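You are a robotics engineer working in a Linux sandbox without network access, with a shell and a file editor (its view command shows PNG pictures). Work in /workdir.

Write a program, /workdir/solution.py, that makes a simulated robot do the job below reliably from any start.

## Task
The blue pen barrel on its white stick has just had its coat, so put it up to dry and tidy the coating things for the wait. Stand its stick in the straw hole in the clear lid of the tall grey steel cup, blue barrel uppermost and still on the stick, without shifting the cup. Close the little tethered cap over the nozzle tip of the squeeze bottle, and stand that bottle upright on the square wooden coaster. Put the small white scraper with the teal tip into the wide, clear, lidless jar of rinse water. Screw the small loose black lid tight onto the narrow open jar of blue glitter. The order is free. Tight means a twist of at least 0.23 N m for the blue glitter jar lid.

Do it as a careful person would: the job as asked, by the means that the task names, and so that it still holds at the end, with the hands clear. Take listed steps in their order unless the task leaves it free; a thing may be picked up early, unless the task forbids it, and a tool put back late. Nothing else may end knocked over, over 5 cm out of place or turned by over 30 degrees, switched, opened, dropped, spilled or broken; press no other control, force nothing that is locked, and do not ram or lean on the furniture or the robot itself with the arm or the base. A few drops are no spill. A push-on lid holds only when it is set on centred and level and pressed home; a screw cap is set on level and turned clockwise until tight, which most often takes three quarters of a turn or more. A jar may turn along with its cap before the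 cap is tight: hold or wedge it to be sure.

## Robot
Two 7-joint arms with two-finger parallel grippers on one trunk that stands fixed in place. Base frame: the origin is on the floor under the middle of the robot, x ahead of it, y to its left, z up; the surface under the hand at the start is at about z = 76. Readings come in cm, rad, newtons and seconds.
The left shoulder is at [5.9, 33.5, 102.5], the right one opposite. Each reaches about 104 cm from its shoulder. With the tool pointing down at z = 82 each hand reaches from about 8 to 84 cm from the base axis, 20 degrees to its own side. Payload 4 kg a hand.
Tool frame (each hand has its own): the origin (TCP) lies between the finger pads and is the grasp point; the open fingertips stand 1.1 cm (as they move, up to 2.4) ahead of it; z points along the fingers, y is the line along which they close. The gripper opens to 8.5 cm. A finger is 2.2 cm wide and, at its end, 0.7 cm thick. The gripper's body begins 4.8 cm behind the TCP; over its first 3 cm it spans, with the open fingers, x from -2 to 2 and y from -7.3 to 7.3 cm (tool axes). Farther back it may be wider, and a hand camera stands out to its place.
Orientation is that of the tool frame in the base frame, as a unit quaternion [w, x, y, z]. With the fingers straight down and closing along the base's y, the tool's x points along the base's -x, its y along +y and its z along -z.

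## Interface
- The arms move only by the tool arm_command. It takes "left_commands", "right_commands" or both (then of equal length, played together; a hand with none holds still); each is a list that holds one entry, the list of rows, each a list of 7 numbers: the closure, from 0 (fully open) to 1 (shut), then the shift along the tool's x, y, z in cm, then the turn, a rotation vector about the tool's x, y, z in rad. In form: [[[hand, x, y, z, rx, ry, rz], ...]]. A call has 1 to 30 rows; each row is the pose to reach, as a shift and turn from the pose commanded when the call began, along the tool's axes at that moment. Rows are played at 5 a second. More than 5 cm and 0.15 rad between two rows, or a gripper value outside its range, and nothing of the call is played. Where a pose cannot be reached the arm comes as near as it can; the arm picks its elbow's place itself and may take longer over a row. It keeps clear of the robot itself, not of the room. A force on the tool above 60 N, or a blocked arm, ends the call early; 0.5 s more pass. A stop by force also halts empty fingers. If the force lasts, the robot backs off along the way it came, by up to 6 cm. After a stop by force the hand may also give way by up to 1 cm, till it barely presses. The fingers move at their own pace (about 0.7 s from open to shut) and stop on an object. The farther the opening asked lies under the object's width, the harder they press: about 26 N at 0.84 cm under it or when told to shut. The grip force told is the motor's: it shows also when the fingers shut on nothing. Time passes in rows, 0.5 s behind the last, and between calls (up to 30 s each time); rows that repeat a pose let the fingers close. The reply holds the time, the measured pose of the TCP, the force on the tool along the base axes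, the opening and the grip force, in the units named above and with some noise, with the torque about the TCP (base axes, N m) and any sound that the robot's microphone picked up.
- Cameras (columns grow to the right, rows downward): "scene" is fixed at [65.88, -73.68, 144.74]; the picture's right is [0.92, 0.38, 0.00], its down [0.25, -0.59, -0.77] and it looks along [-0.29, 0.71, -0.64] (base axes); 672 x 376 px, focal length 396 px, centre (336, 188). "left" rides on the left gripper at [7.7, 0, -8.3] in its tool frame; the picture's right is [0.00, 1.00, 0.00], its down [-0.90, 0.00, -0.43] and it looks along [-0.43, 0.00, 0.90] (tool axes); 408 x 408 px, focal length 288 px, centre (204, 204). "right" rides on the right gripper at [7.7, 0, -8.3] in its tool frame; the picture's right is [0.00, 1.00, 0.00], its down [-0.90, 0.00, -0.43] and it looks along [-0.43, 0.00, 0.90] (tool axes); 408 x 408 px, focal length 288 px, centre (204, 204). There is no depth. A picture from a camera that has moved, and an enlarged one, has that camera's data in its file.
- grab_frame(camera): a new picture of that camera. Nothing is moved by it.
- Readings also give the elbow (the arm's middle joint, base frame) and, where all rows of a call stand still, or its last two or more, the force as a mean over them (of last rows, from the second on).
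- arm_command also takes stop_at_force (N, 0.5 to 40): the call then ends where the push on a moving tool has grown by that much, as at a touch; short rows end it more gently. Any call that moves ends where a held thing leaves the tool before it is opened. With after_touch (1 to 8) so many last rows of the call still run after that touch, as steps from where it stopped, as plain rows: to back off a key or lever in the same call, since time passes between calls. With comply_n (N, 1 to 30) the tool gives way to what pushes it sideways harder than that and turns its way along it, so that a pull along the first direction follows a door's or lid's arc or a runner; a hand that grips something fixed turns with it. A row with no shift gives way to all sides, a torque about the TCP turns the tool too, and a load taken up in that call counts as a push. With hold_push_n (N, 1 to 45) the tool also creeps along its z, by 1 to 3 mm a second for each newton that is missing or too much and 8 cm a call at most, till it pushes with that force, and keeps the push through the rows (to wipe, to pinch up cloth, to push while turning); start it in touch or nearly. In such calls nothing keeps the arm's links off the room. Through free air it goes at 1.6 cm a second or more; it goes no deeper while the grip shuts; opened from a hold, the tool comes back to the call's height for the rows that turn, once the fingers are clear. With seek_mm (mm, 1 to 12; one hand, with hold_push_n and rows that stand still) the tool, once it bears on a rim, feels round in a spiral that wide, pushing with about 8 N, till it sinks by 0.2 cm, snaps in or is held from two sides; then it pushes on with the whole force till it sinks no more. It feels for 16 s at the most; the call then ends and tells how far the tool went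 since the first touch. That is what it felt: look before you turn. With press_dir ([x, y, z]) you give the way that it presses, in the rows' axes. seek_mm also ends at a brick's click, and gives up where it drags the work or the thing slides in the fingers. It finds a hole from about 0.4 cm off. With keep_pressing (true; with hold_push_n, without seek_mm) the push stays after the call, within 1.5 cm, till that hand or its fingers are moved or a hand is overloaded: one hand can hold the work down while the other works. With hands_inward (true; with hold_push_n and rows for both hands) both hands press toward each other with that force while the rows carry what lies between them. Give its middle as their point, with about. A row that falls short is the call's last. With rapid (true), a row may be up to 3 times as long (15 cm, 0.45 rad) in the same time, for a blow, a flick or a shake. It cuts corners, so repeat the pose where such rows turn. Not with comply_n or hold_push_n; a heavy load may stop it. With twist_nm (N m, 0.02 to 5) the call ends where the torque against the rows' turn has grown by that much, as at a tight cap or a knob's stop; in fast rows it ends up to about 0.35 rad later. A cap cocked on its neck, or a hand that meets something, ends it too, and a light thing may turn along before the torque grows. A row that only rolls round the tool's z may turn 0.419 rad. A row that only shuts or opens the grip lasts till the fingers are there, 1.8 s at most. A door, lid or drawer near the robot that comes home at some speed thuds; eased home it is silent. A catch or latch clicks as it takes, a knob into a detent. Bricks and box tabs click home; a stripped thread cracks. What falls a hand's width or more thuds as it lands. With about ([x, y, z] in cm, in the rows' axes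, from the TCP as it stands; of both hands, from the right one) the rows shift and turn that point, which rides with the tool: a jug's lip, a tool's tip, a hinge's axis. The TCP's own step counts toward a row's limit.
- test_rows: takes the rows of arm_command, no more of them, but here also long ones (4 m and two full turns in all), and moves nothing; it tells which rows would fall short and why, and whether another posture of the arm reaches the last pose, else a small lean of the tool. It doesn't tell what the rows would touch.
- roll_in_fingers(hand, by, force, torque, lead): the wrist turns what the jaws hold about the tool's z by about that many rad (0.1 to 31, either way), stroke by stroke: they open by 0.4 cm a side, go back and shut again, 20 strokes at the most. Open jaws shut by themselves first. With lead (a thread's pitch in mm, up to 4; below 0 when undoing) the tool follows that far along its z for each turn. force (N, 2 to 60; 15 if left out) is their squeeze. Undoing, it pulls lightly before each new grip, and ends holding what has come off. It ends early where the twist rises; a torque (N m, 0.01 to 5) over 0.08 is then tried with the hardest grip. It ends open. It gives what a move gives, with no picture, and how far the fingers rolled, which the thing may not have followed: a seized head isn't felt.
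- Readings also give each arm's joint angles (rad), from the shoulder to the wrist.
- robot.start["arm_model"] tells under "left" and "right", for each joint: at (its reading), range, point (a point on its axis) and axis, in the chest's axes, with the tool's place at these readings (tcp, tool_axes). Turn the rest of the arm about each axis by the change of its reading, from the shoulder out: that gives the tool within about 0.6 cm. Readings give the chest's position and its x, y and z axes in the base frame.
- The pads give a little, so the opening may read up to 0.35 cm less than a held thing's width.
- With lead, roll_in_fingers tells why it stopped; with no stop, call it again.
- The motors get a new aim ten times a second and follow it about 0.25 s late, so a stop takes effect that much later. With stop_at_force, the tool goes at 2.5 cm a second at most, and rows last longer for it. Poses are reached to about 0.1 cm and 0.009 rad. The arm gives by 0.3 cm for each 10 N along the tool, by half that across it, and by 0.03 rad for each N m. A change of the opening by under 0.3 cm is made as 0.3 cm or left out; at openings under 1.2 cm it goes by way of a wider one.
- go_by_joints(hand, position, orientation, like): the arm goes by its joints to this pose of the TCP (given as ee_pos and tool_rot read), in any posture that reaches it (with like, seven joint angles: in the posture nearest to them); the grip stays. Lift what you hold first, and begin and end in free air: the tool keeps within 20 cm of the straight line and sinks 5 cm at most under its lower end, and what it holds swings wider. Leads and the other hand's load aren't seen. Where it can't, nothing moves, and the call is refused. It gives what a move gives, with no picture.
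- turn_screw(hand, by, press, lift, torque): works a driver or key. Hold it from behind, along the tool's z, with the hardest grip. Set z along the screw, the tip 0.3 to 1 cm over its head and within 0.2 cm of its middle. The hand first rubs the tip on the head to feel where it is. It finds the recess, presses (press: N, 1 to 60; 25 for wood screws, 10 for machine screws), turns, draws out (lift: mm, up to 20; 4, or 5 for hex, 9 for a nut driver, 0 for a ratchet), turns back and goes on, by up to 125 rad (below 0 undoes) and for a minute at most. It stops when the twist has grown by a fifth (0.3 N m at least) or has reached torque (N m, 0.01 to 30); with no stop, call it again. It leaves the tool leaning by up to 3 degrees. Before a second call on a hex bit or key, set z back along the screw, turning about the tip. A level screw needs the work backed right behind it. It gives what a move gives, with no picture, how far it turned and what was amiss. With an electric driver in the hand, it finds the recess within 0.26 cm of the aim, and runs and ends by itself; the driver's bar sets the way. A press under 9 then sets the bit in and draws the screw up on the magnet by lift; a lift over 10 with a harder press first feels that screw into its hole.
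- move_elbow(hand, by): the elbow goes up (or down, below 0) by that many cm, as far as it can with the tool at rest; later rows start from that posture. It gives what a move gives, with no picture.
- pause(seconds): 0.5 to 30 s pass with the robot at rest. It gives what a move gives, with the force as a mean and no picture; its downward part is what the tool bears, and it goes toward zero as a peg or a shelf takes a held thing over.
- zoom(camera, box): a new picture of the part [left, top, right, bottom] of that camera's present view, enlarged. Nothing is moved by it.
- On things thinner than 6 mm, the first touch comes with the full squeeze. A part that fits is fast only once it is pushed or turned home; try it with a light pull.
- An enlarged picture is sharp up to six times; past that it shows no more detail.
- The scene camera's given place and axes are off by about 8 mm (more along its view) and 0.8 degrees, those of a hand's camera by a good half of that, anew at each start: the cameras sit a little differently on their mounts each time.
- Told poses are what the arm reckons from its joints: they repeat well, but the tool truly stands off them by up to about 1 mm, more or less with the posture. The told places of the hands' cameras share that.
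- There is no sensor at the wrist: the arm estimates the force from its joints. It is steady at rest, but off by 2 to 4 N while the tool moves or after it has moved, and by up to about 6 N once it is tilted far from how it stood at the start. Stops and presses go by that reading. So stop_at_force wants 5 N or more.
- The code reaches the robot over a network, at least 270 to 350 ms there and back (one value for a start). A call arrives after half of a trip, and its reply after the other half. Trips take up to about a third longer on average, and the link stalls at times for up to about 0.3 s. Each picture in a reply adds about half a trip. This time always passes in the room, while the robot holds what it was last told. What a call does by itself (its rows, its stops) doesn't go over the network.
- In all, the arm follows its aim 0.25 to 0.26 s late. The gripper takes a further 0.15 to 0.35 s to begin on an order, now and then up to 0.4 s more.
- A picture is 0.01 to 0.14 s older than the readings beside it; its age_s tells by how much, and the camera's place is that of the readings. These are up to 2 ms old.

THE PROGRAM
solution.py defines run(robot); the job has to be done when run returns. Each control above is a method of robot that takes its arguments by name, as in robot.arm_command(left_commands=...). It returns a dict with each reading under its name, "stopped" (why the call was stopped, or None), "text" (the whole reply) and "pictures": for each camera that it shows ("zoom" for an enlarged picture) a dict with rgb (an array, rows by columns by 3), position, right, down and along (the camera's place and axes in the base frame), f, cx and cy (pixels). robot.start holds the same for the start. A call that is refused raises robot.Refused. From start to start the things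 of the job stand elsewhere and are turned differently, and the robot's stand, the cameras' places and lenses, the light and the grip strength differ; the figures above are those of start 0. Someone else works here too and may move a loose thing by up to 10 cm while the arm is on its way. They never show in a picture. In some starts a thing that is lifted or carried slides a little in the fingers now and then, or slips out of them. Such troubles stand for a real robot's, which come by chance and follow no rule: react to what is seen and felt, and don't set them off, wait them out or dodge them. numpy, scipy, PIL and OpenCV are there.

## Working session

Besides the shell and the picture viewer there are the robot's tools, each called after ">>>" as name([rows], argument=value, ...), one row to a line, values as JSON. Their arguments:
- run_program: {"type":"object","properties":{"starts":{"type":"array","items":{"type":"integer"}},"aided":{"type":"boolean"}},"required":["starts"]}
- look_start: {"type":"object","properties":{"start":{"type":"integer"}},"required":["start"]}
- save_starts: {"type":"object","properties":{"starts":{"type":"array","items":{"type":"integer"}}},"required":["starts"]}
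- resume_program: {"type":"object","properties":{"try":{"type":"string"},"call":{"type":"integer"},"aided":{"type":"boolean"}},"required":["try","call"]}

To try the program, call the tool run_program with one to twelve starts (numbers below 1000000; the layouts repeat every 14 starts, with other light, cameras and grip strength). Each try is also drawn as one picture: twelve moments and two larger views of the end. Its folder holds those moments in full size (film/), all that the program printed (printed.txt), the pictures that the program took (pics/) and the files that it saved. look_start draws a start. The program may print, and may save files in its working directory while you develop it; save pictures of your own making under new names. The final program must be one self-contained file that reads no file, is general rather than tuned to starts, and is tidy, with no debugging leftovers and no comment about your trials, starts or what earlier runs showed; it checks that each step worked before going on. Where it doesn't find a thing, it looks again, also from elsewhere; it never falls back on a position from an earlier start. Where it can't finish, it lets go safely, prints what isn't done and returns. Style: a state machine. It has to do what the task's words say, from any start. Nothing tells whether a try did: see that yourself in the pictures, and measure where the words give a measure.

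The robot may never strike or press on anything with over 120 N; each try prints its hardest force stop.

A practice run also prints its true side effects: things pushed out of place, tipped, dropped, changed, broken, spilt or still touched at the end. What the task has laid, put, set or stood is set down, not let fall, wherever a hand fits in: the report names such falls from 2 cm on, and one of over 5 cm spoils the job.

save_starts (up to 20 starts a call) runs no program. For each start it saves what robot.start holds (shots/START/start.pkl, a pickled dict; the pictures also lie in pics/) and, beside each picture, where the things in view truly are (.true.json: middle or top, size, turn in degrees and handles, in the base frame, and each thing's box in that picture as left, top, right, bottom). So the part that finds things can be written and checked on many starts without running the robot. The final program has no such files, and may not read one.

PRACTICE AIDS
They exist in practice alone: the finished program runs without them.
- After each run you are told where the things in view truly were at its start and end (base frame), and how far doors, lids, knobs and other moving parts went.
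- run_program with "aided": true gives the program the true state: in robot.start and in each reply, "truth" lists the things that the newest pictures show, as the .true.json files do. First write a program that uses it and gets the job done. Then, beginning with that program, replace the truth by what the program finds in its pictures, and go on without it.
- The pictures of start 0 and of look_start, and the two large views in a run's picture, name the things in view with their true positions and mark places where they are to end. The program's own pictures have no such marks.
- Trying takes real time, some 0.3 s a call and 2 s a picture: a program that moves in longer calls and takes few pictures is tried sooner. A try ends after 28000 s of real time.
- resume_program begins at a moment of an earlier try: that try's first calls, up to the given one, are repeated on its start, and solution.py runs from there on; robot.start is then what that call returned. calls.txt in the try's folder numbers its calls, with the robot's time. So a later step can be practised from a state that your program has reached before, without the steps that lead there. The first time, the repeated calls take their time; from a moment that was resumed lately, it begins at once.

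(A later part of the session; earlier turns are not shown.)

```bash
BOTTLE = Thing("bottle", [Shape([ring(2.1, 16.5, 10), ring(3.03, 13.9, 12), ring(2.9, 11.1, 14), ring(3.05, 0.4, 8),
                                 flanks(UP, 13 * UP, 3.05, 1.2), flanks(15.3 * UP, 16.3 * UP, 2.15, 0.5),
                                 flanks(17.7 * UP, 19.9 * UP, (0.45, 0.3), 0.6)],
                                [("cream", 0.25, dots((-1.2, 1.2), (-1.2, 1.2), (2.5, 5.5, 8.5))),
                                 ("cream", -0.25, ring(8.0, 8.0, 12)[:, :3])], sure=0.35)],
               body=((3.2, 15.0), (2.3, 17.3), (1.3, 20.6)), rod=(3 * UP, 16 * UP, 3.2))
LID = Thing("black lid", [Shape([ring(2.32, 1.18, 36)], [("pale", -0.4, ring(1.4, 1.2, 8)[:, :3])], sure=0.35)],
            rod=(UP, 1.2 * UP, 2.3))
COASTER = Thing("coaster", [Shape([line(square(5.0, 0.85), 1.0)],
                                  [("wood", 0.5, line(square(4.0, 0.9), 2.0)[:, :3]),
                                   ("wood", -0.5, line(square(6.5, 0.1), 3.0)[:, :3])], sure=0.55)], mark=("wood", 2.5, 0.0))
SCRAPER = Thing("scraper", [scraper_shape(1), scraper_shape(-1)], lift=0.5, mark=("teal", 0.7, 4.4),
                rod=((-4.5, 0, 0), (4.3, 0, 0), 1.8))
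PEN = Thing("pen", [Shape([flanks((0, 0, 0), (15.5, 0, 0), 0.35, 0.8), flanks((15.5, 0, 0), (29.5, 0, 0), 0.53, 1.0)],
                          [("blue", 0.6, dots([*np.arange(15.7, 22.4, 0.4), *np.arange(26.5, 29.4, 0.4)], 0, 0)),
                           ("blue", -0.4, dots([*np.arange(12.9, 15.4, 0.4), *np.arange(29.7, 32, 0.4)], 0, 0))], sure=0.62)
                    .shifted((-STICK_GRIP, 0, 0))],
            lift=0.68, mark=("blue", 0.4, 19 - STICK_GRIP), rod=((-STICK_GRIP, 0, 0), (29.5 - STICK_GRIP, 0, 0), 1.0))

# The bottle's top from near, and the tip cap with its strap as they stand when shut, seen from their hinge.
NOZZLE = Thing("nozzle", [Shape([ring(0.19, 19.95, 12), ring(2.15, 16.5, 20), ring(3.0, 13.7, 20),
                                 flanks(17.7 * UP, 19.8 * UP, (0.46, 0.3), 0.25), flanks(15.4 * UP, 16.3 * UP, 2.17, 0.3)], sure=0.17)])
HINGE = np.array([0.85, 0.0, 17.3])
STRAP = np.array([(1.15, 0.07, 17.7), (1.33, 0.07, 19.1), (1.1, 0.07, 20.1), (0.45, 0.07, 20.5)])
TIP_CAP = Shape([flanks(19.05 * UP, 20.15 * UP, 0.46, 0.14), ring(0.46, 19.02, 10), ring(0.38, 20.27, 10), line(STRAP, 0.35),
                 line(STRAP * (1, -1, 1), 0.35), flanks((0.63, 0, 17.7), (0.75, 0, 19.0), 0.07, 0.3)], sure=0.2).shifted(-HINGE)


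def find_tip_cap(pictures, bottle):
    """The sighting of the bottle's tip cap, or None."""
    def posing(guesses):
        turned = Rotation.from_rotvec(guesses[:, :1] * UP)
        return bottle.place + turned.apply(HINGE), (turned * Rotation.from_rotvec(guesses[:, 1:] * (0, 1, 0))).as_matrix()

    guesses = dots(circle(4), np.arange(0, 101, 4) * DEG)
    return best_of([TIP_CAP.fit(pictures, posing, guesses, (4 * DEG, 4 * DEG), 0.07)])


'''
s=s.replace('''def dots(xs, ys, zs):
    return np.stack(np.meshgrid(xs, ys, zs), -1).reshape(-1, 3).astype(float)
''','''def dots(*axes):
    """All combinations of the values, as rows."""
    return np.stack(np.meshgrid(*axes), -1).reshape(-1, len(axes)).astype(float)
''')
s=s.replace('''    def match(self, pictures''','''    def shifted(self, by):
        return Shape([self.edges + (*by, 0, 0, 0, 0)], [(*patch[:2], patch[2] + by) for patch in self.patches], self.sure)

    def match(self, pictures''')
open('src/d_see.py','w').write(s)
s=open('src/a_base.py').read()
s=s.replace('''# The hand.
''','''# The things: heights over their feet, and how far from its free end the stick is gripped.
JAR_HEIGHT = 7.5
HOLE_HEIGHT = 17.1
COASTER_HEIGHT = 0.8
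STICK_GRIP = 12.7

# The hand.
''')
open('src/a_base.py','w').write(s)
EOF
cat > src/e_job.py <<'EOF'
# ---------------------------------------------------------------- what is known of the bench

class Bench:
    """The latest sighting of each thing, and the ways to get a new one."""

    THINGS = (STAND, CUP, WATER_JAR, GLITTER_JAR, COASTER, BOTTLE, LID, SCRAPER, PEN)
    VIEWS = ((40, -6, -75, 50), (66, 3, -25, 62), (36, 10, -45, 85), (36, 42, 10, 85))

    def __init__(self, rig):
        self.rig, self.seen, self.surveys = rig, {}, 0

    def __getitem__(self, thing):
        if thing not in self.seen:
            raise Trouble(f"the {thing.name} is not to be seen")
        return self.seen[thing]

    def note(self, thing, seen):
        self.seen[thing] = seen
        self.rig.standing[thing.name] = [(*seen.place[:2], radius, seen.place[2] + height) for radius, height in thing.body]
        return seen

    def forget(self, thing):
        self.seen.pop(thing, None)
        self.rig.standing.pop(thing.name, None)

    def survey(self):
        """Look over the whole bench with both hands, each time from somewhat other places."""
        rig, pictures = self.rig, []
        rng = np.random.default_rng(self.surveys)
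        rig.standing["anything"] = [(220.0, 0.0, 200.0, ROOF)]
        try:
            for arm in rig.arms:
                arm.other.park()
                own = [] if self.surveys else [rig.first[arm.side]]
                for x, y, azimuth, dip in self.VIEWS + min(self.surveys, 1) * rng.uniform(-1, 1, (4, 4)) * (5, 7, 15, 5):
                    own += rig.look(arm, np.array([x, y * arm.sign, TABLE]), azimuth * arm.sign * DEG, dip * DEG, 48, leeway=40 * DEG)
                rig.lenses[arm.side].calibrate(own)
                pictures += own
        finally:
            del rig.standing["anything"]
        self.surveys += 1
        for thing in self.THINGS:
            seen = thing.find(pictures)
            if seen and thing is BOTTLE and COASTER in self.seen and apart(seen.place, self[COASTER].place) < 5.5:
                seen = thing.find(pictures, seen.place, 2.0, TABLE + COASTER_HEIGHT)
            if seen:
                self.note(thing, seen)
            else:
                self.seen.pop(thing, None)
        if STAND in self.seen:
            rig.back_limit = self[STAND].place[0] + 5

    def pictures_of(self, arm, target, views, distance, radius=np.inf):
        """Pictures of a place; a view is (degrees round from the arm's side of it, degrees of dip)."""
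        straight = bearing(target - arm.shoulder)
        return [picture for swing, dip in views
                for picture in self.rig.look(arm, target, straight + arm.sign * swing * DEG, dip * DEG, distance, radius)]

    def locate(self, thing, arm):
        """Look for a thing where it was; if it is gone from there, look round that place from more sides."""
        last, pictures = self[thing], []
        height = max((height for _, height in thing.body), default=0.0)
        for swing, distance in ((0, 34), (-45, 44), (45, 44)):
            pictures += self.pictures_of(arm, last.place + 0.6 * height * UP, [(swing, 72 - 1.2 * height)], distance)
            seen = pictures and thing.refind(pictures, last)
            if not seen and len(pictures) > 1:
                seen = thing.find(pictures, last.place, 14.0)
            if seen:
                return self.note(thing, seen)
        raise Trouble(f"the {thing.name} is not where it was")

    def confirm(self, thing, arm):
        """From where the hand is: a new sighting of the thing, the last one if the hand hides it, or None if it is gone."""
        last, picture = self[thing], self.rig.grab(arm)
        if picture.sees(last.place + last.shape.edges[:, :3] @ last.frame.T).mean() < 0.25:
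            return last
        return thing.refind([picture], last)


class Held:
    """A thing in a hand: its pose in the tool frame, and the way back to where it was taken."""

    def __init__(self, arm, thing, seen):
        self.arm, self.thing, self.shape, self.width = arm, thing, seen.shape, arm.width
        self.place, self.frame = arm.to_tool(seen.place) * (1, 0, 1), arm.frame.T @ seen.frame
        if thing.mark:
            self.frame = turn_between(self.frame[:, 0], self.frame[:, 0] * (1, 0, 1)) @ self.frame
        self.taken_at, self.lifted_posture = arm.place, arm.posture

    @property
    def balls(self):
        return self.thing.balls(self.place, self.frame)

    def tool_pose(self, place, frame):
        """The tool's pose that gives the thing this pose."""
        tool = frame @ self.frame.T
        return place - tool @ self.place, tool

    def righted(self, axis, direction):
        """The thing's frame after the least turn that points one of its axes in a direction."""
        frame = self.arm.frame @ self.frame
        return turn_between(frame[:, axis], direction) @ frame

    def remeasure(self, pictures):
        """See how the thing lies in the fingers now, for it may have slid or swung."""
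        pads = np.array([0, 0, fingertip_reach(self.width) - 0.6])

        def posing(guesses):
            swung = Rotation.from_rotvec(guesses[:, 3:]).as_matrix()
            return self.arm.to_base(pads + swung @ (self.place - pads) + guesses[:, :3]), self.arm.frame @ swung @ self.frame

        guesses = dots(np.arange(-8, 9) * 0.25, (-0.2, 0, 0.2), np.arange(-3, 4) * 0.25, 0, np.arange(-24, 25, 2) * DEG, 0)
        seen = self.shape.fit(pictures, posing, guesses, (0.25, 0.15, 0.25, 0.5 * DEG, 2 * DEG, 0.5 * DEG), 0.2)
        if seen.score > 0.6 * seen.shape.sure:
            self.place, self.frame = self.arm.to_tool(seen.place), self.arm.frame.T @ seen.frame


def pinch_pose(spot, frame, width):
    """The tool pose in which the lowest part of the fingertips, shut to this width, is at the spot."""
    corner = -PAD_HALF_WIDTH * np.clip(frame[2, 0] * 1e3, -1, 1)
    return spot - frame @ (corner, 0, fingertip_reach(width)), frame


def raised(pose, up, back=0.0):
    """A pose moved up, and back along the fingers."""
    return pose[0] + up * UP - back * pose[1][:, 2], pose[1]


# ---------------------------------------------------------------- the chores
# A state is a method that acts, checks the outcome and returns the next state, or None when its chore is done.

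class Chore:
    """One part of the job. Its states begin with `find`; `is_done` looks whether its goal holds."""

    goal = ""

    def __init__(self, bench):
        self.bench, self.rig = bench, bench.rig
        self.arm = None
        self.done, self.failures = False, 0

    def nearer_arm(self, thing):
        arm = min(self.rig.arms, key=lambda arm: apart(arm.shoulder, self.bench[thing].place))
        arm.other.park()
        return arm

    def plan_with_carry(self, thing, options, costs, opening, placings):
        """The grasp that costs least together with its best placing; `placings(arm, place, frame, **rules)` plans those."""
        seen, plans = self.bench[thing], []
        for arm in self.rig.arms:
            away = arm.other.balls(arm.other.parked_posture)
            for plan in arm.plans(options, costs, width=opening, touching=[thing.name], other=away)[:4]:
                tool_place, tool = plan.poses[-1]
                place, frame = (seen.place - tool_place) @ tool, tool.T @ seen.frame
                onward = placings(arm, place, frame, start=plan.postures[0], load=thing.balls(place, frame), width=opening, other=away)
                if onward:
                    plan.cost += onward[0].cost
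                    plans.append(plan)
        return cheapest(plans, f"take the {thing.name} to its place")

    def grasp(self, thing, plan, opening, width, squeeze=FULL_OPEN):
        """Go in by the plan and grip, looking on the way; the thing's sighting, or None if it was no longer there."""
        arm, planned = plan.arm, self.bench[thing]
        arm.jaws(opening)
        arm.fly(plan.postures[0])
        seen = self.bench.confirm(thing, arm)
        if not seen:
            return None
        spin = seen.frame @ planned.frame.T
        poses = [(seen.place + spin @ (place - planned.place), spin @ frame) for place, frame in plan.poses]
        arm.way_out = poses[-2::-1]
        self.bench.note(thing, seen)
        arm.ease(*poses)
        last = self.bench.confirm(thing, arm)
        if not last or apart(last.place, seen.place) > 0.7:
            arm.back_out()
            return None
        arm.jaws(width + 0.4, rows=3)
        arm.jaws(max(0.0, width - squeeze), rows=3)
        if abs(arm.width - width) > 0.45 or arm.reading("finger_force") < 3:
            raise Trouble(f"the fingers missed the {thing.name}")
        return seen

    def pick_up(self, thing, plan, opening, width, lift, **squeeze):
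        """Grasp and lift; whether the thing was there."""
        seen = self.grasp(thing, plan, opening, width, **squeeze)
        if seen:
            self.arm = arm = plan.arm
            arm.held = Held(arm, thing, seen)
            self.bench.forget(thing)
            arm.move(arm.place + lift * UP, step=min(1.5, lift / 5))
            self.check_grip()
            arm.held.lifted_posture, arm.way_out = arm.posture, []
        return bool(seen)

    def check_grip(self):
        if not self.arm.grips:
            raise Trouble(f"the {self.arm.held.thing.name} slipped out of the fingers")

    def watch(self, target, focus, views, distance, radius):
        """The free hand measures the held thing and its target; whether the target is still there."""
        pictures = self.bench.pictures_of(self.arm.other, focus, views, distance, radius)
        self.check_grip()
        seen = target.refind(pictures or [self.rig.grab(self.arm)], self.bench[target])
        if seen:
            self.bench.note(target, seen)
            self.arm.held.remeasure(pictures if len(pictures) > 1 else pictures + [self.rig.grab(self.arm)])
        else:
            self.bench.locate(target, self.arm.other)
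        return bool(seen)


class RinseScraper(Chore):
    goal = "put the scraper into the jar of rinse water"

    def find(self):
        self.bench.locate(SCRAPER, self.nearer_arm(SCRAPER))
        return self.pick

    def pick(self):
        scraper = self.bench[SCRAPER]
        spot = at_height(scraper.point(-4.5, 0, 0), TABLE + 0.17)
        ways = [(pitch, flipped) for pitch in (55, 66, 77) for flipped in (False, True)]
        poses = [pinch_pose(spot, tool_frame(scraper.azimuth, pitch * DEG, flipped), 2.2) for pitch, flipped in ways]
        plan = self.plan_with_carry(SCRAPER, [[raised(pose, 9), pose] for pose in poses],
                                    [0.03 * abs(pitch - 68) + 1.0 * flipped for pitch, flipped in ways], 4.4, self.placings)
        plan.arm.other.park()
        return self.carry if self.pick_up(SCRAPER, plan, 4.4, 2.15, lift=9) else self.find

    def placings(self, arm, place, frame, **rules):
        """Plans that hold the scraper, teal tip down, over the jar and then in it."""
        middle = self.bench[WATER_JAR].point(0, 0, 5.8)
        ways = [(azimuth, lean) for azimuth in circle(20) for lean in (-12, 0, 12)]
        tools = [turn(UP, azimuth) @ turn((0, 1, 0), (90 + lean) * DEG) @ frame.T for azimuth, lean in ways]
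        poses = [(middle - tool @ place, tool) for tool in tools]
        return arm.plans([[raised(pose, 12), pose] for pose in poses], [0.01 * abs(lean + 12) for _, lean in ways],
                         touching=[WATER_JAR.name], **rules)

    def carry(self):
        self.arm.other.park()
        held = self.arm.held
        self.arm.fly(cheapest(self.placings(self.arm, held.place, held.frame), "reach the water jar").postures[0])
        self.check_grip()
        return self.aim

    def aim(self):
        there = self.watch(WATER_JAR, self.bench[WATER_JAR].point(0, 0, 11), [(0, 35)], 36, 13)
        return self.sink if there else self.carry

    def sink(self):
        arm, jar = self.arm, self.bench[WATER_JAR]
        frame = arm.frame @ arm.held.frame
        if frame[2, 0] > -np.cos(16 * DEG):
            frame = arm.held.righted(0, -UP)
        pose = arm.held.tool_pose(jar.point(0, 0, 5.8), frame)
        arm.way_out = [raised(pose, 11)]
        arm.ease(raised(pose, 11), raised(pose, 1.4))
        arm.lower(pose[0][2] - 0.6)
        arm.let_go(1.2)
        arm.way_out = [raised((arm.place, arm.frame), 2, back=2), raised(pose, 10, back=4)]
        arm.back_out()
        return self.check

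    def check(self):
        if not self.is_done(self.arm):
            raise Trouble("the scraper does not show in the jar")

    def is_done(self, arm):
        jar = self.bench[WATER_JAR]
        inside = np.vstack([jar.place + ring(radius, z, 16)[:, :3] for radius in (0.8, 1.8, 2.7) for z in (1.0, 2.0, 3.0)])
        for view in ((0, 80), (-50, 45), (50, 45)):
            for picture in self.bench.pictures_of(arm, jar.point(0, 0, 4), [view], 30, 9):
                teal = picture.layer("teal", 0.2 * picture.scale(jar.place))
                if picture.sample(teal, picture.project(inside)).max() > 0.15:
                    return True
        return False


class CloseGlitterJar(Chore):
    goal = "screw the black lid tight onto the glitter jar"

    TORQUE = 0.4
    LEAST_TURN = 3.6
    SEATED = TABLE + JAR_HEIGHT - 0.68
    STROKE = 32 * DEG

    def __init__(self, bench):
        super().__init__(bench)
        self.holder, self.turned = None, 0.0

    def find(self):
        arm = self.nearer_arm(GLITTER_JAR)
        if self.bench.locate(GLITTER_JAR, arm).shape is LIDDED_JAR:
            jar = self.bench[GLITTER_JAR]
            pictures = self.bench.pictures_of(arm, jar.point(0, 0, JAR_HEIGHT), [(-40, 65), (40, 65)], 24, 6)
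            lid = LID.find(pictures, jar.place, 2.5, self.SEATED)
            if lid:
                self.bench.note(LID, lid)
        else:
            self.turned = 0.0
            self.bench.locate(LID, self.nearer_arm(LID))
        return self.hold

    def lid_grasps(self, arm, **rules):
        lid = self.bench[LID]
        poses = [pinch_pose(lid.point(0, 0, 0.17), tool_frame(azimuth, 90 * DEG), 4.7) for azimuth in circle(15)]
        return arm.plans([[raised(pose, self.lift()), pose] for pose in poses], width=7.0, margin=0.3,
                         touching=[GLITTER_JAR.name] * int(lid.place[2] > TABLE + 3), **rules)

    def lift(self):
        return TABLE + JAR_HEIGHT + 5 - self.bench[LID].place[2]

    def turnings(self, arm, **rules):
        """Plans that come down on the jar with room for the strokes of the wrist."""
        top = at_height(self.bench[GLITTER_JAR].place, self.SEATED + fingertip_reach(4.7))
        options = [[(top + up * UP, tool_frame(azimuth + share * self.STROKE, 90 * DEG)) for up, share in ((6, 1), (0, 1), (0, 0), (0, -1))]
                   for azimuth in circle(10)]
        return arm.plans(options, width=7.0, margin=0.2, touching=[GLITTER_JAR.name], **rules)

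    def hold(self):
        """One hand grips the jar low down from the side, so that the other can still fetch the lid and turn it."""
        jar, plans = self.bench[GLITTER_JAR], []
        ways = [(azimuth, *way) for azimuth in circle(10)
                for way in ((17, False, 4.0), (21, False, 3.7), (26, False, 3.2), (36, True, 3.5), (42, True, 2.8))]
        poses = [raised((jar.point(0, 0, z), tool_frame(azimuth, pitch * DEG, flipped)), 0, back=1.0) for azimuth, pitch, flipped, z in ways]
        for arm in self.rig.arms:
            for plan in arm.plans([[raised(pose, 10, back=2), pose] for pose in poses], [0.03 * way[1] for way in ways], width=6.4,
                                  touching=[GLITTER_JAR.name], other=arm.other.balls(arm.other.parked_posture))[:8]:
                holding = arm.balls(plan.postures[-1], width=4.0)
                grasps, turnings = self.lid_grasps(arm.other, other=holding), self.turnings(arm.other, other=holding)
                if grasps and turnings:
                    plan.cost += grasps[0].cost + 2 * turnings[0].cost
                    plans.append(plan)
        plan = cheapest(plans, "hold the glitter jar")
        plan.arm.other.park()
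        seen = self.grasp(GLITTER_JAR, plan, 6.4, 4.0)
        if not seen:
            return self.find
        self.holder, self.arm = plan.arm, plan.arm.other
        seen.place = self.holder.to_base(self.holder.to_tool(seen.place) * (1, 0, 1))
        return self.pick

    def pick(self):
        plans = self.lid_grasps(self.arm)[:8]
        for plan in plans:
            plan.cost += min((onward.cost for onward in self.turnings(self.arm, start=plan.postures[0])), default=99)
        lid = self.bench[LID]
        if lid.place[2] > TABLE + 3 and apart(lid.place, self.bench[GLITTER_JAR].place) < 0.35:
            plan = cheapest(self.turnings(self.arm), "turn the lid")
            plan.poses = plan.poses[:2]
            if self.grasp(LID, plan, 7.0, 4.7):
                return self.tighten
        elif self.pick_up(LID, cheapest(plans, "take the lid"), 7.0, 4.7, self.lift()):
            return self.carry
        self.bench.locate(LID, self.arm)
        return self.pick

    def carry(self):
        self.arm.fly(cheapest(self.turnings(self.arm), "turn the lid").postures[0])
        self.check_grip()
        return self.seat

    def seat(self):
        arm, jar = self.arm, self.bench[GLITTER_JAR]
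        arm.way_out = [(arm.place, arm.frame)]
        arm.ease(arm.held.tool_pose(jar.point(0, 0, JAR_HEIGHT + 1.3), arm.held.righted(2, UP)))
        self.check_grip()
        arm.held.remeasure([self.rig.grab(arm), self.rig.grab(self.holder)])
        pose = arm.held.tool_pose(at_height(jar.place, self.SEATED), arm.held.righted(2, UP))
        arm.ease(raised(pose, 1.4))
        arm.lower(pose[0][2] - 0.6, step=0.1)
        if arm.place[2] > pose[0][2] + 0.3:
            arm.play([[arm.closure, 0, 0, 0, 0, 0, 0]] * 5, hold_push_n=8, seek_mm=7)
        self.check_grip()
        if arm.place[2] > pose[0][2] + 0.4:
            arm.back_out()
            return self.seat
        arm.held, self.turned = None, 0.0
        return self.tighten

    def tighten(self):
        reply = self.rig.call("roll_in_fingers", hand=self.arm.side, by=6.0, force=20, torque=self.TORQUE, lead=3.0)
        self.arm.closure = 1 - self.arm.width / FULL_OPEN
        self.turned += float(reply["fingers rolled"])
        if not reply["stopped"]:
            return self.tighten
        if "torque asked" not in reply["stopped"] or self.turned < self.LEAST_TURN:
            raise Trouble(f"the lid stuck before it was home: {reply['stopped']}")
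        return self.release

    def release(self):
        self.arm.jaws(7.0)
        self.arm.back_out()
        self.arm.park()
        self.holder.let_go(2.4)
        self.holder.back_out()
        return self.check

    def check(self):
        if not self.is_done(self.holder):
            raise Trouble("the lid does not show on the jar")

    def is_done(self, arm):
        jar = self.bench[GLITTER_JAR]
        seen = GLITTER_JAR.find(self.bench.pictures_of(arm, jar.point(0, 0, 4), [(0, 50)], 30, 10), jar.place, 1.5)
        return bool(seen) and self.bench.note(GLITTER_JAR, seen).shape is LIDDED_JAR


class CapBottle(Chore):
    goal = "close the tip cap of the squeeze bottle"

    # Where the flank of the shut fingers meets the strap on its way up and over: (distance from the axis, height).
    SWEEP = ((4.6, 16.5), (3.76, 17.85), (3.3, 18.6), (2.73, 19.15), (2.05, 19.35), (1.2, 19.35))

    def __init__(self, bench):
        super().__init__(bench)
        self.cap, self.sweeps = None, 0

    def find(self):
        self.arm = self.nearer_arm(BOTTLE)
        self.bench.locate(BOTTLE, self.arm)
        return self.check

    def check(self):
        if self.is_done(self.arm):
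            return None
        return self.sweep if self.cap else self.find

    def is_done(self, arm):
        bottle = self.bench[BOTTLE]
        pictures = self.bench.pictures_of(arm, bottle.point(0, 0, 18), [(-35, 35), (0, 70), (30, 35)], 24, 4.8)
        nozzle = NOZZLE.find(pictures, bottle.place, 1.0, bottle.place[2]) if len(pictures) > 1 else None
        self.cap = nozzle and find_tip_cap(pictures, nozzle)
        if self.cap:
            bottle.place = nozzle.place
        return bool(self.cap) and self.cap.frame[2, 2] > np.cos(7 * DEG)

    def sweep(self):
        bottle = self.bench[BOTTLE]
        outward = bearing(self.cap.frame[:, 1]) - 90 * DEG
        stations = np.array(self.SWEEP)
        stations[-1, 0] -= 0.15 * min(self.sweeps, 2)
        spots = [bottle.place + distance * heading(outward) + height * UP for distance, height in stations]
        options, costs = [], []
        for skew, roll, side in dots((0, -15, 15, -30, 30, -45, 45), (0, -25, 25, -50, 50, -70, 70), (1, -1)):
            frame = tool_frame(outward + skew * DEG, 90 * DEG, flipped=side > 0) @ turn((1, 0, 0), roll * DEG)
            flank = frame @ (side * PAD_HALF_WIDTH, 0, fingertip_reach(0) - 1.2)
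            poses = [(spot - flank, frame) for spot in spots]
            options.append([raised(poses[0], 8), *poses])
            costs.append(0.03 * abs(skew) + 0.012 * abs(roll) + 0.5 * (side < 0))
        plan = cheapest([plan for arm in self.rig.arms for plan in arm.plans(
            options, costs, width=0.0, touching=[BOTTLE.name], other=arm.other.balls(arm.other.parked_posture))[:1]], "reach the tip cap")
        self.arm = arm = plan.arm
        arm.other.park()
        arm.jaws(0.0)
        arm.fly(plan.postures[0])
        seen = self.bench.confirm(BOTTLE, arm)
        if not seen or apart(seen.place, bottle.place) > 0.6:
            return self.find
        arm.way_out = [plan.poses[0]]
        arm.ease(plan.poses[1])
        arm.ease(*plan.poses[2:], step=0.2)
        self.sweeps += 1
        clear = (arm.place + 1.5 * heading(outward), arm.frame)
        arm.way_out = [clear, raised(clear, 7)]
        arm.back_out()
        arm.jaws(FULL_OPEN)
        return self.check


class ShelveBottle(Chore):
    goal = "stand the squeeze bottle on the coaster"

    LIFT = 2.4

    def find(self):
        arm = self.nearer_arm(BOTTLE)
        if self.is_done(arm):
            return None
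        self.bench.locate(BOTTLE, arm)
        return self.pick

    def pick(self):
        bottle = self.bench[BOTTLE]
        poses = [raised((bottle.point(0, 0, 11), tool_frame(azimuth, pitch * DEG)), 0, back=0.2)
                 for azimuth in circle(15) for pitch in (18, 26)]
        options = [[(place - 9 * heading(bearing(frame[:, 2])) + 4 * UP, frame), (place, frame)] for place, frame in poses]
        plan = self.plan_with_carry(BOTTLE, options, 0.0, FULL_OPEN, self.placings)
        plan.arm.other.park()
        return self.carry if self.pick_up(BOTTLE, plan, FULL_OPEN, 6.05, self.LIFT, squeeze=0.7) else self.find

    def placings(self, arm, place, frame, **rules):
        """Plans that carry the bottle, upright and low, from where the hand has it onto the coaster."""
        start, tool = (arm.to_base(place), arm.frame) if arm.held else (self.bench[BOTTLE].place, frame.T)
        goal = self.bench[COASTER].place
        swings = np.array([0, -20, 20, -40, 40]) * DEG
        options = [[(at_height(start + share * (goal - start), TABLE + self.LIFT) - turn(UP, share * swing) @ tool @ place,
                     turn(UP, share * swing) @ tool) for share in np.linspace(0, 1, 4)] for swing in swings]
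        return arm.plans([poses + [raised(poses[-1], 0, back=8)] for poses in options], 0.5 * np.abs(swings), touching=[BOTTLE.name], **rules)

    def carry(self):
        arm = self.arm
        arm.other.park()
        poses = cheapest(self.placings(arm, arm.held.place, arm.held.frame), "reach the coaster").poses
        arm.way_out.insert(0, (arm.place, arm.frame))
        arm.ease(*poses[1:-1])
        self.check_grip()
        return self.aim

    def aim(self):
        there = self.watch(COASTER, self.bench[COASTER].point(0, 0, 8), [(0, 35)], 38, 15)
        return self.set_down if there else self.carry

    def set_down(self):
        arm = self.arm
        foot = self.bench[COASTER].point(0, 0, COASTER_HEIGHT)
        pose = arm.held.tool_pose(foot, arm.held.righted(2, UP))
        arm.ease((at_height(pose[0], max(arm.place[2], pose[0][2] + 0.8)), pose[1]))
        if not arm.lower(pose[0][2] - 1.0, step=0.12):
            raise Trouble("the bottle found no coaster under it")
        self.bench.note(BOTTLE, Sighting(arm.held.shape, foot, np.eye(3), 1.0))
        arm.let_go(FULL_OPEN - arm.width)
        arm.way_out = [raised((arm.place, arm.frame), 1, back=9)]
        arm.back_out()
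        return self.check

    def check(self):
        if not self.is_done(self.arm.other):
            raise Trouble("the bottle does not show on the coaster")

    def is_done(self, arm):
        last = self.bench[COASTER]
        pictures = self.bench.pictures_of(arm, last.point(0, 0, 7), [(0, 45)], 38)
        coaster = COASTER.refind(pictures, last)
        coaster = self.bench.note(COASTER, coaster) if coaster else self.bench.locate(COASTER, arm)
        if apart(self.bench[BOTTLE].place, coaster.place) > 3:
            return False
        bottle = BOTTLE.find(pictures, coaster.place, 4.0, TABLE + COASTER_HEIGHT)
        return bool(bottle) and apart(self.bench.note(BOTTLE, bottle).place, coaster.place) < 1.8


class StandPen(Chore):
    goal = "stand the pen's stick in the straw hole of the cup"

    DEPTH = 9.3

    def find(self):
        self.bench.locate(PEN, self.nearer_arm(PEN))
        return self.pick

    def pick(self):
        """Only the bare stick is gripped, well short of the wet barrel."""
        pen = self.bench[PEN]
        frames = [tool_frame(pen.azimuth + np.pi, 80 * DEG, flipped) for flipped in (True, False)]
        poses = [pinch_pose(at_height(pen.point(PAD_HALF_WIDTH, 0, 0), TABLE + 0.22), frame, 0.7) for frame in frames]
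        plan = self.plan_with_carry(PEN, [[raised(pose, 13), pose] for pose in poses], (0.0, 1.5), 3.0, self.placings)
        plan.arm.other.park()
        return self.carry if self.pick_up(PEN, plan, 3.0, 0.65, lift=13) else self.find

    def placings(self, arm, place, frame, **rules):
        """Plans that hold the stick upright over the hole, then in it, and then draw the hand back."""
        grip = self.bench[CUP].point(0, 0, HOLE_HEIGHT - self.DEPTH + STICK_GRIP)
        tools = [turn(UP, azimuth) @ turn((0, 1, 0), -90 * DEG) @ frame.T for azimuth in circle(10)]
        poses = [(grip - tool @ place, tool) for tool in tools]
        return arm.plans([[raised(pose, self.DEPTH + 5), pose, raised(pose, 1, back=5)] for pose in poses], touching=[CUP.name], **rules)

    def carry(self):
        self.arm.other.park()
        held = self.arm.held
        self.arm.fly(cheapest(self.placings(self.arm, held.place, held.frame), "reach the cup").postures[0])
        self.check_grip()
        return self.aim

    def aim(self):
        there = self.watch(CUP, self.bench[CUP].point(0, 0, HOLE_HEIGHT + 9), [(-35, 25), (35, 25)], 32, 14)
        return self.insert if there else self.carry

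    def insert(self):
        arm, cup = self.arm, self.bench[CUP]
        pose = arm.held.tool_pose(cup.point(0, 0, HOLE_HEIGHT + STICK_GRIP), arm.held.righted(0, UP))
        arm.way_out = [raised(pose, 5)]
        arm.ease(raised(pose, 4), raised(pose, 1.5))
        arm.lower(max(pose[0][2] - self.DEPTH - 0.6, cup.place[2] + 19.6), step=0.3)
        self.check_grip()
        if arm.place[2] > pose[0][2] - 0.7 * self.DEPTH:
            arm.back_out()
            return self.aim
        arm.let_go(0.8)
        arm.jaws(5.5, rows=4)
        arm.way_out = [raised((arm.place, arm.frame), 1, back=7)]
        arm.back_out()
        return self.check

    def check(self):
        self.keep_clear()
        if not self.is_done(self.arm.other):
            raise Trouble("the pen does not show upright in the cup")

    def keep_clear(self):
        self.rig.standing[PEN.name] = [(*self.bench[CUP].place[:2], 2.5, TABLE + 39)]

    def is_done(self, arm):
        hole = self.bench[CUP].point(0, 0, HOLE_HEIGHT)

        def posing(guesses):
            frames = Rotation.from_rotvec(guesses * (1, 1, 0)).as_matrix() @ turn((0, 1, 0), -90 * DEG)
            return hole + frames[:, :, 0] * guesses[:, 2:], frames

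        leans = np.arange(-20, 21, 2) * DEG
        guesses = dots(leans, leans, STICK_GRIP - self.DEPTH + np.arange(-2, 5) * 0.5)
        pictures = self.bench.pictures_of(arm, hole + 9 * UP, [(20, 25)], 34, 15)
        return bool(pictures) and PEN.shapes[0].fit(pictures, posing, guesses, (2 * DEG, 2 * DEG, 0.5), 0.3).sure


# ---------------------------------------------------------------- the job

class Job:
    """The state machine: survey, then the states of each chore in turn, and `recover` after any trouble."""

    TRIES = 5
    VISITS = 5

    def __init__(self, robot):
        self.rig = Rig(robot)
        self.bench = Bench(self.rig)
        self.chores = [kind(self.bench) for kind in (RinseScraper, CloseGlitterJar, CapBottle, ShelveBottle, StandPen)]
        self.chore, self.visits = self.chores[0], Counter()

    def run(self):
        state = self.survey
        while state != self.report:
            try:
                self.visits[state] += 1
                if self.visits[state] > self.VISITS:
                    raise Trouble(f"no headway in state '{state.__name__}'")
                state = state() or self.chore_done
            except (Trouble, self.rig.robot.Refused) as trouble:
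                print(f"Trouble in '{state.__name__}' ({self.chore.goal}): {trouble}")
                self.chore.failures += 1
                state = self.recover if self.visits[self.recover] < 3 else self.report
        self.report()

    def survey(self):
        self.bench.survey()
        return self.choose

    def choose(self):
        waiting = [chore for chore in self.chores if not chore.done and chore.failures < self.TRIES]
        if not waiting:
            return self.stand_clear
        self.chore = waiting[0]
        self.visits.clear()
        return self.chore.find

    def chore_done(self):
        self.chore.done = True
        return self.choose

    def recover(self):
        """Put back what is held, open the hands and draw them out, the upper one first; then look anew."""
        for arm in sorted(self.rig.arms, key=lambda arm: -arm.place[2]):
            if arm.grips:
                self.put_back(arm)
            elif arm.way_out and arm.width > 0.3:
                arm.let_go(2.2)
            arm.held = None
            arm.back_out()
            arm.park()
        return self.survey

    def put_back(self, arm):
        arm.back_out()
        if apart(arm.place, arm.held.taken_at) > 1:
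            arm.fly(arm.held.lifted_posture)
        arm.lower(arm.held.taken_at[2] - 0.1, step=0.4)
        arm.let_go(2.2)
        arm.way_out = [raised((arm.place, arm.frame), 2, back=9)]

    def stand_clear(self):
        for arm in self.rig.arms:
            arm.park()
        return self.report

    def report(self):
        for chore in self.chores:
            print(f"{'Done' if chore.done else 'NOT DONE'}: {chore.goal}")


def run(robot):
    Job(robot).run()
EOF
python3 - <<'EOF'
s=open('/workdir/src/a_base.py').read()
s=s.replace("from dataclasses import dataclass\n","from collections import Counter\nfrom dataclasses import dataclass\n")
open('/workdir/src/a_base.py','w').write(s)
s=open('/workdir/src/b_arm.py').read()
s=s.replace('''        self.other = None
''','''        self.other = None
        self.parking = np.array([30.0, 50.0 * self.sign, TABLE + 36])
        upright = tool_frame(np.pi, 90 * DEG)[None]
        self.parked_posture = self.chain.solve(self.parking, upright, self.posture)[0]
''')
s=s.replace('''        spot = np.array([30.0, 50.0 * self.sign, TABLE + 36])
        if np.linalg.norm(self.place - spot) > 3:
            options = [[(spot,''','''        if np.linalg.norm(self.place - self.parking) > 3:
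            options = [[(self.parking,''')
open('/workdir/src/b_arm.py','w').write(s)
s=open('/workdir/src/c_cam.py').read()
s=s.replace('''        self.name, self.mount = name, np.zeros(6)
''','''        self.name, self.mount, self.pairs = name, np.zeros(6), 0
''')
s=s.replace('''.astype(np.float32)


class Picture''','''.astype(np.float32)

    def calibrate(self, pictures):
        """Take the mounting error from these pictures if they show it better than any before."""
        mount, pairs = fit_mount(pictures)
        if pairs > self.pairs:
            self.mount, self.pairs = mount[:6], pairs
        for picture in pictures:
            picture.remount(self.mount)


class Picture''')
s=s.replace("    on_bench(mount)\n    return mount","    return mount")
open('/workdir/src/c_cam.py','w').write(s)
EOF
grep -n "def calibrate" src/c_cam.py; cat src/*.py > solution.py; python3 -c "import runpy; runpy.run_path('solution.py')"; wc solution.py
```

```text
41:    def calibrate(self, pictures):
 1599  8616 76030 solution.py
```

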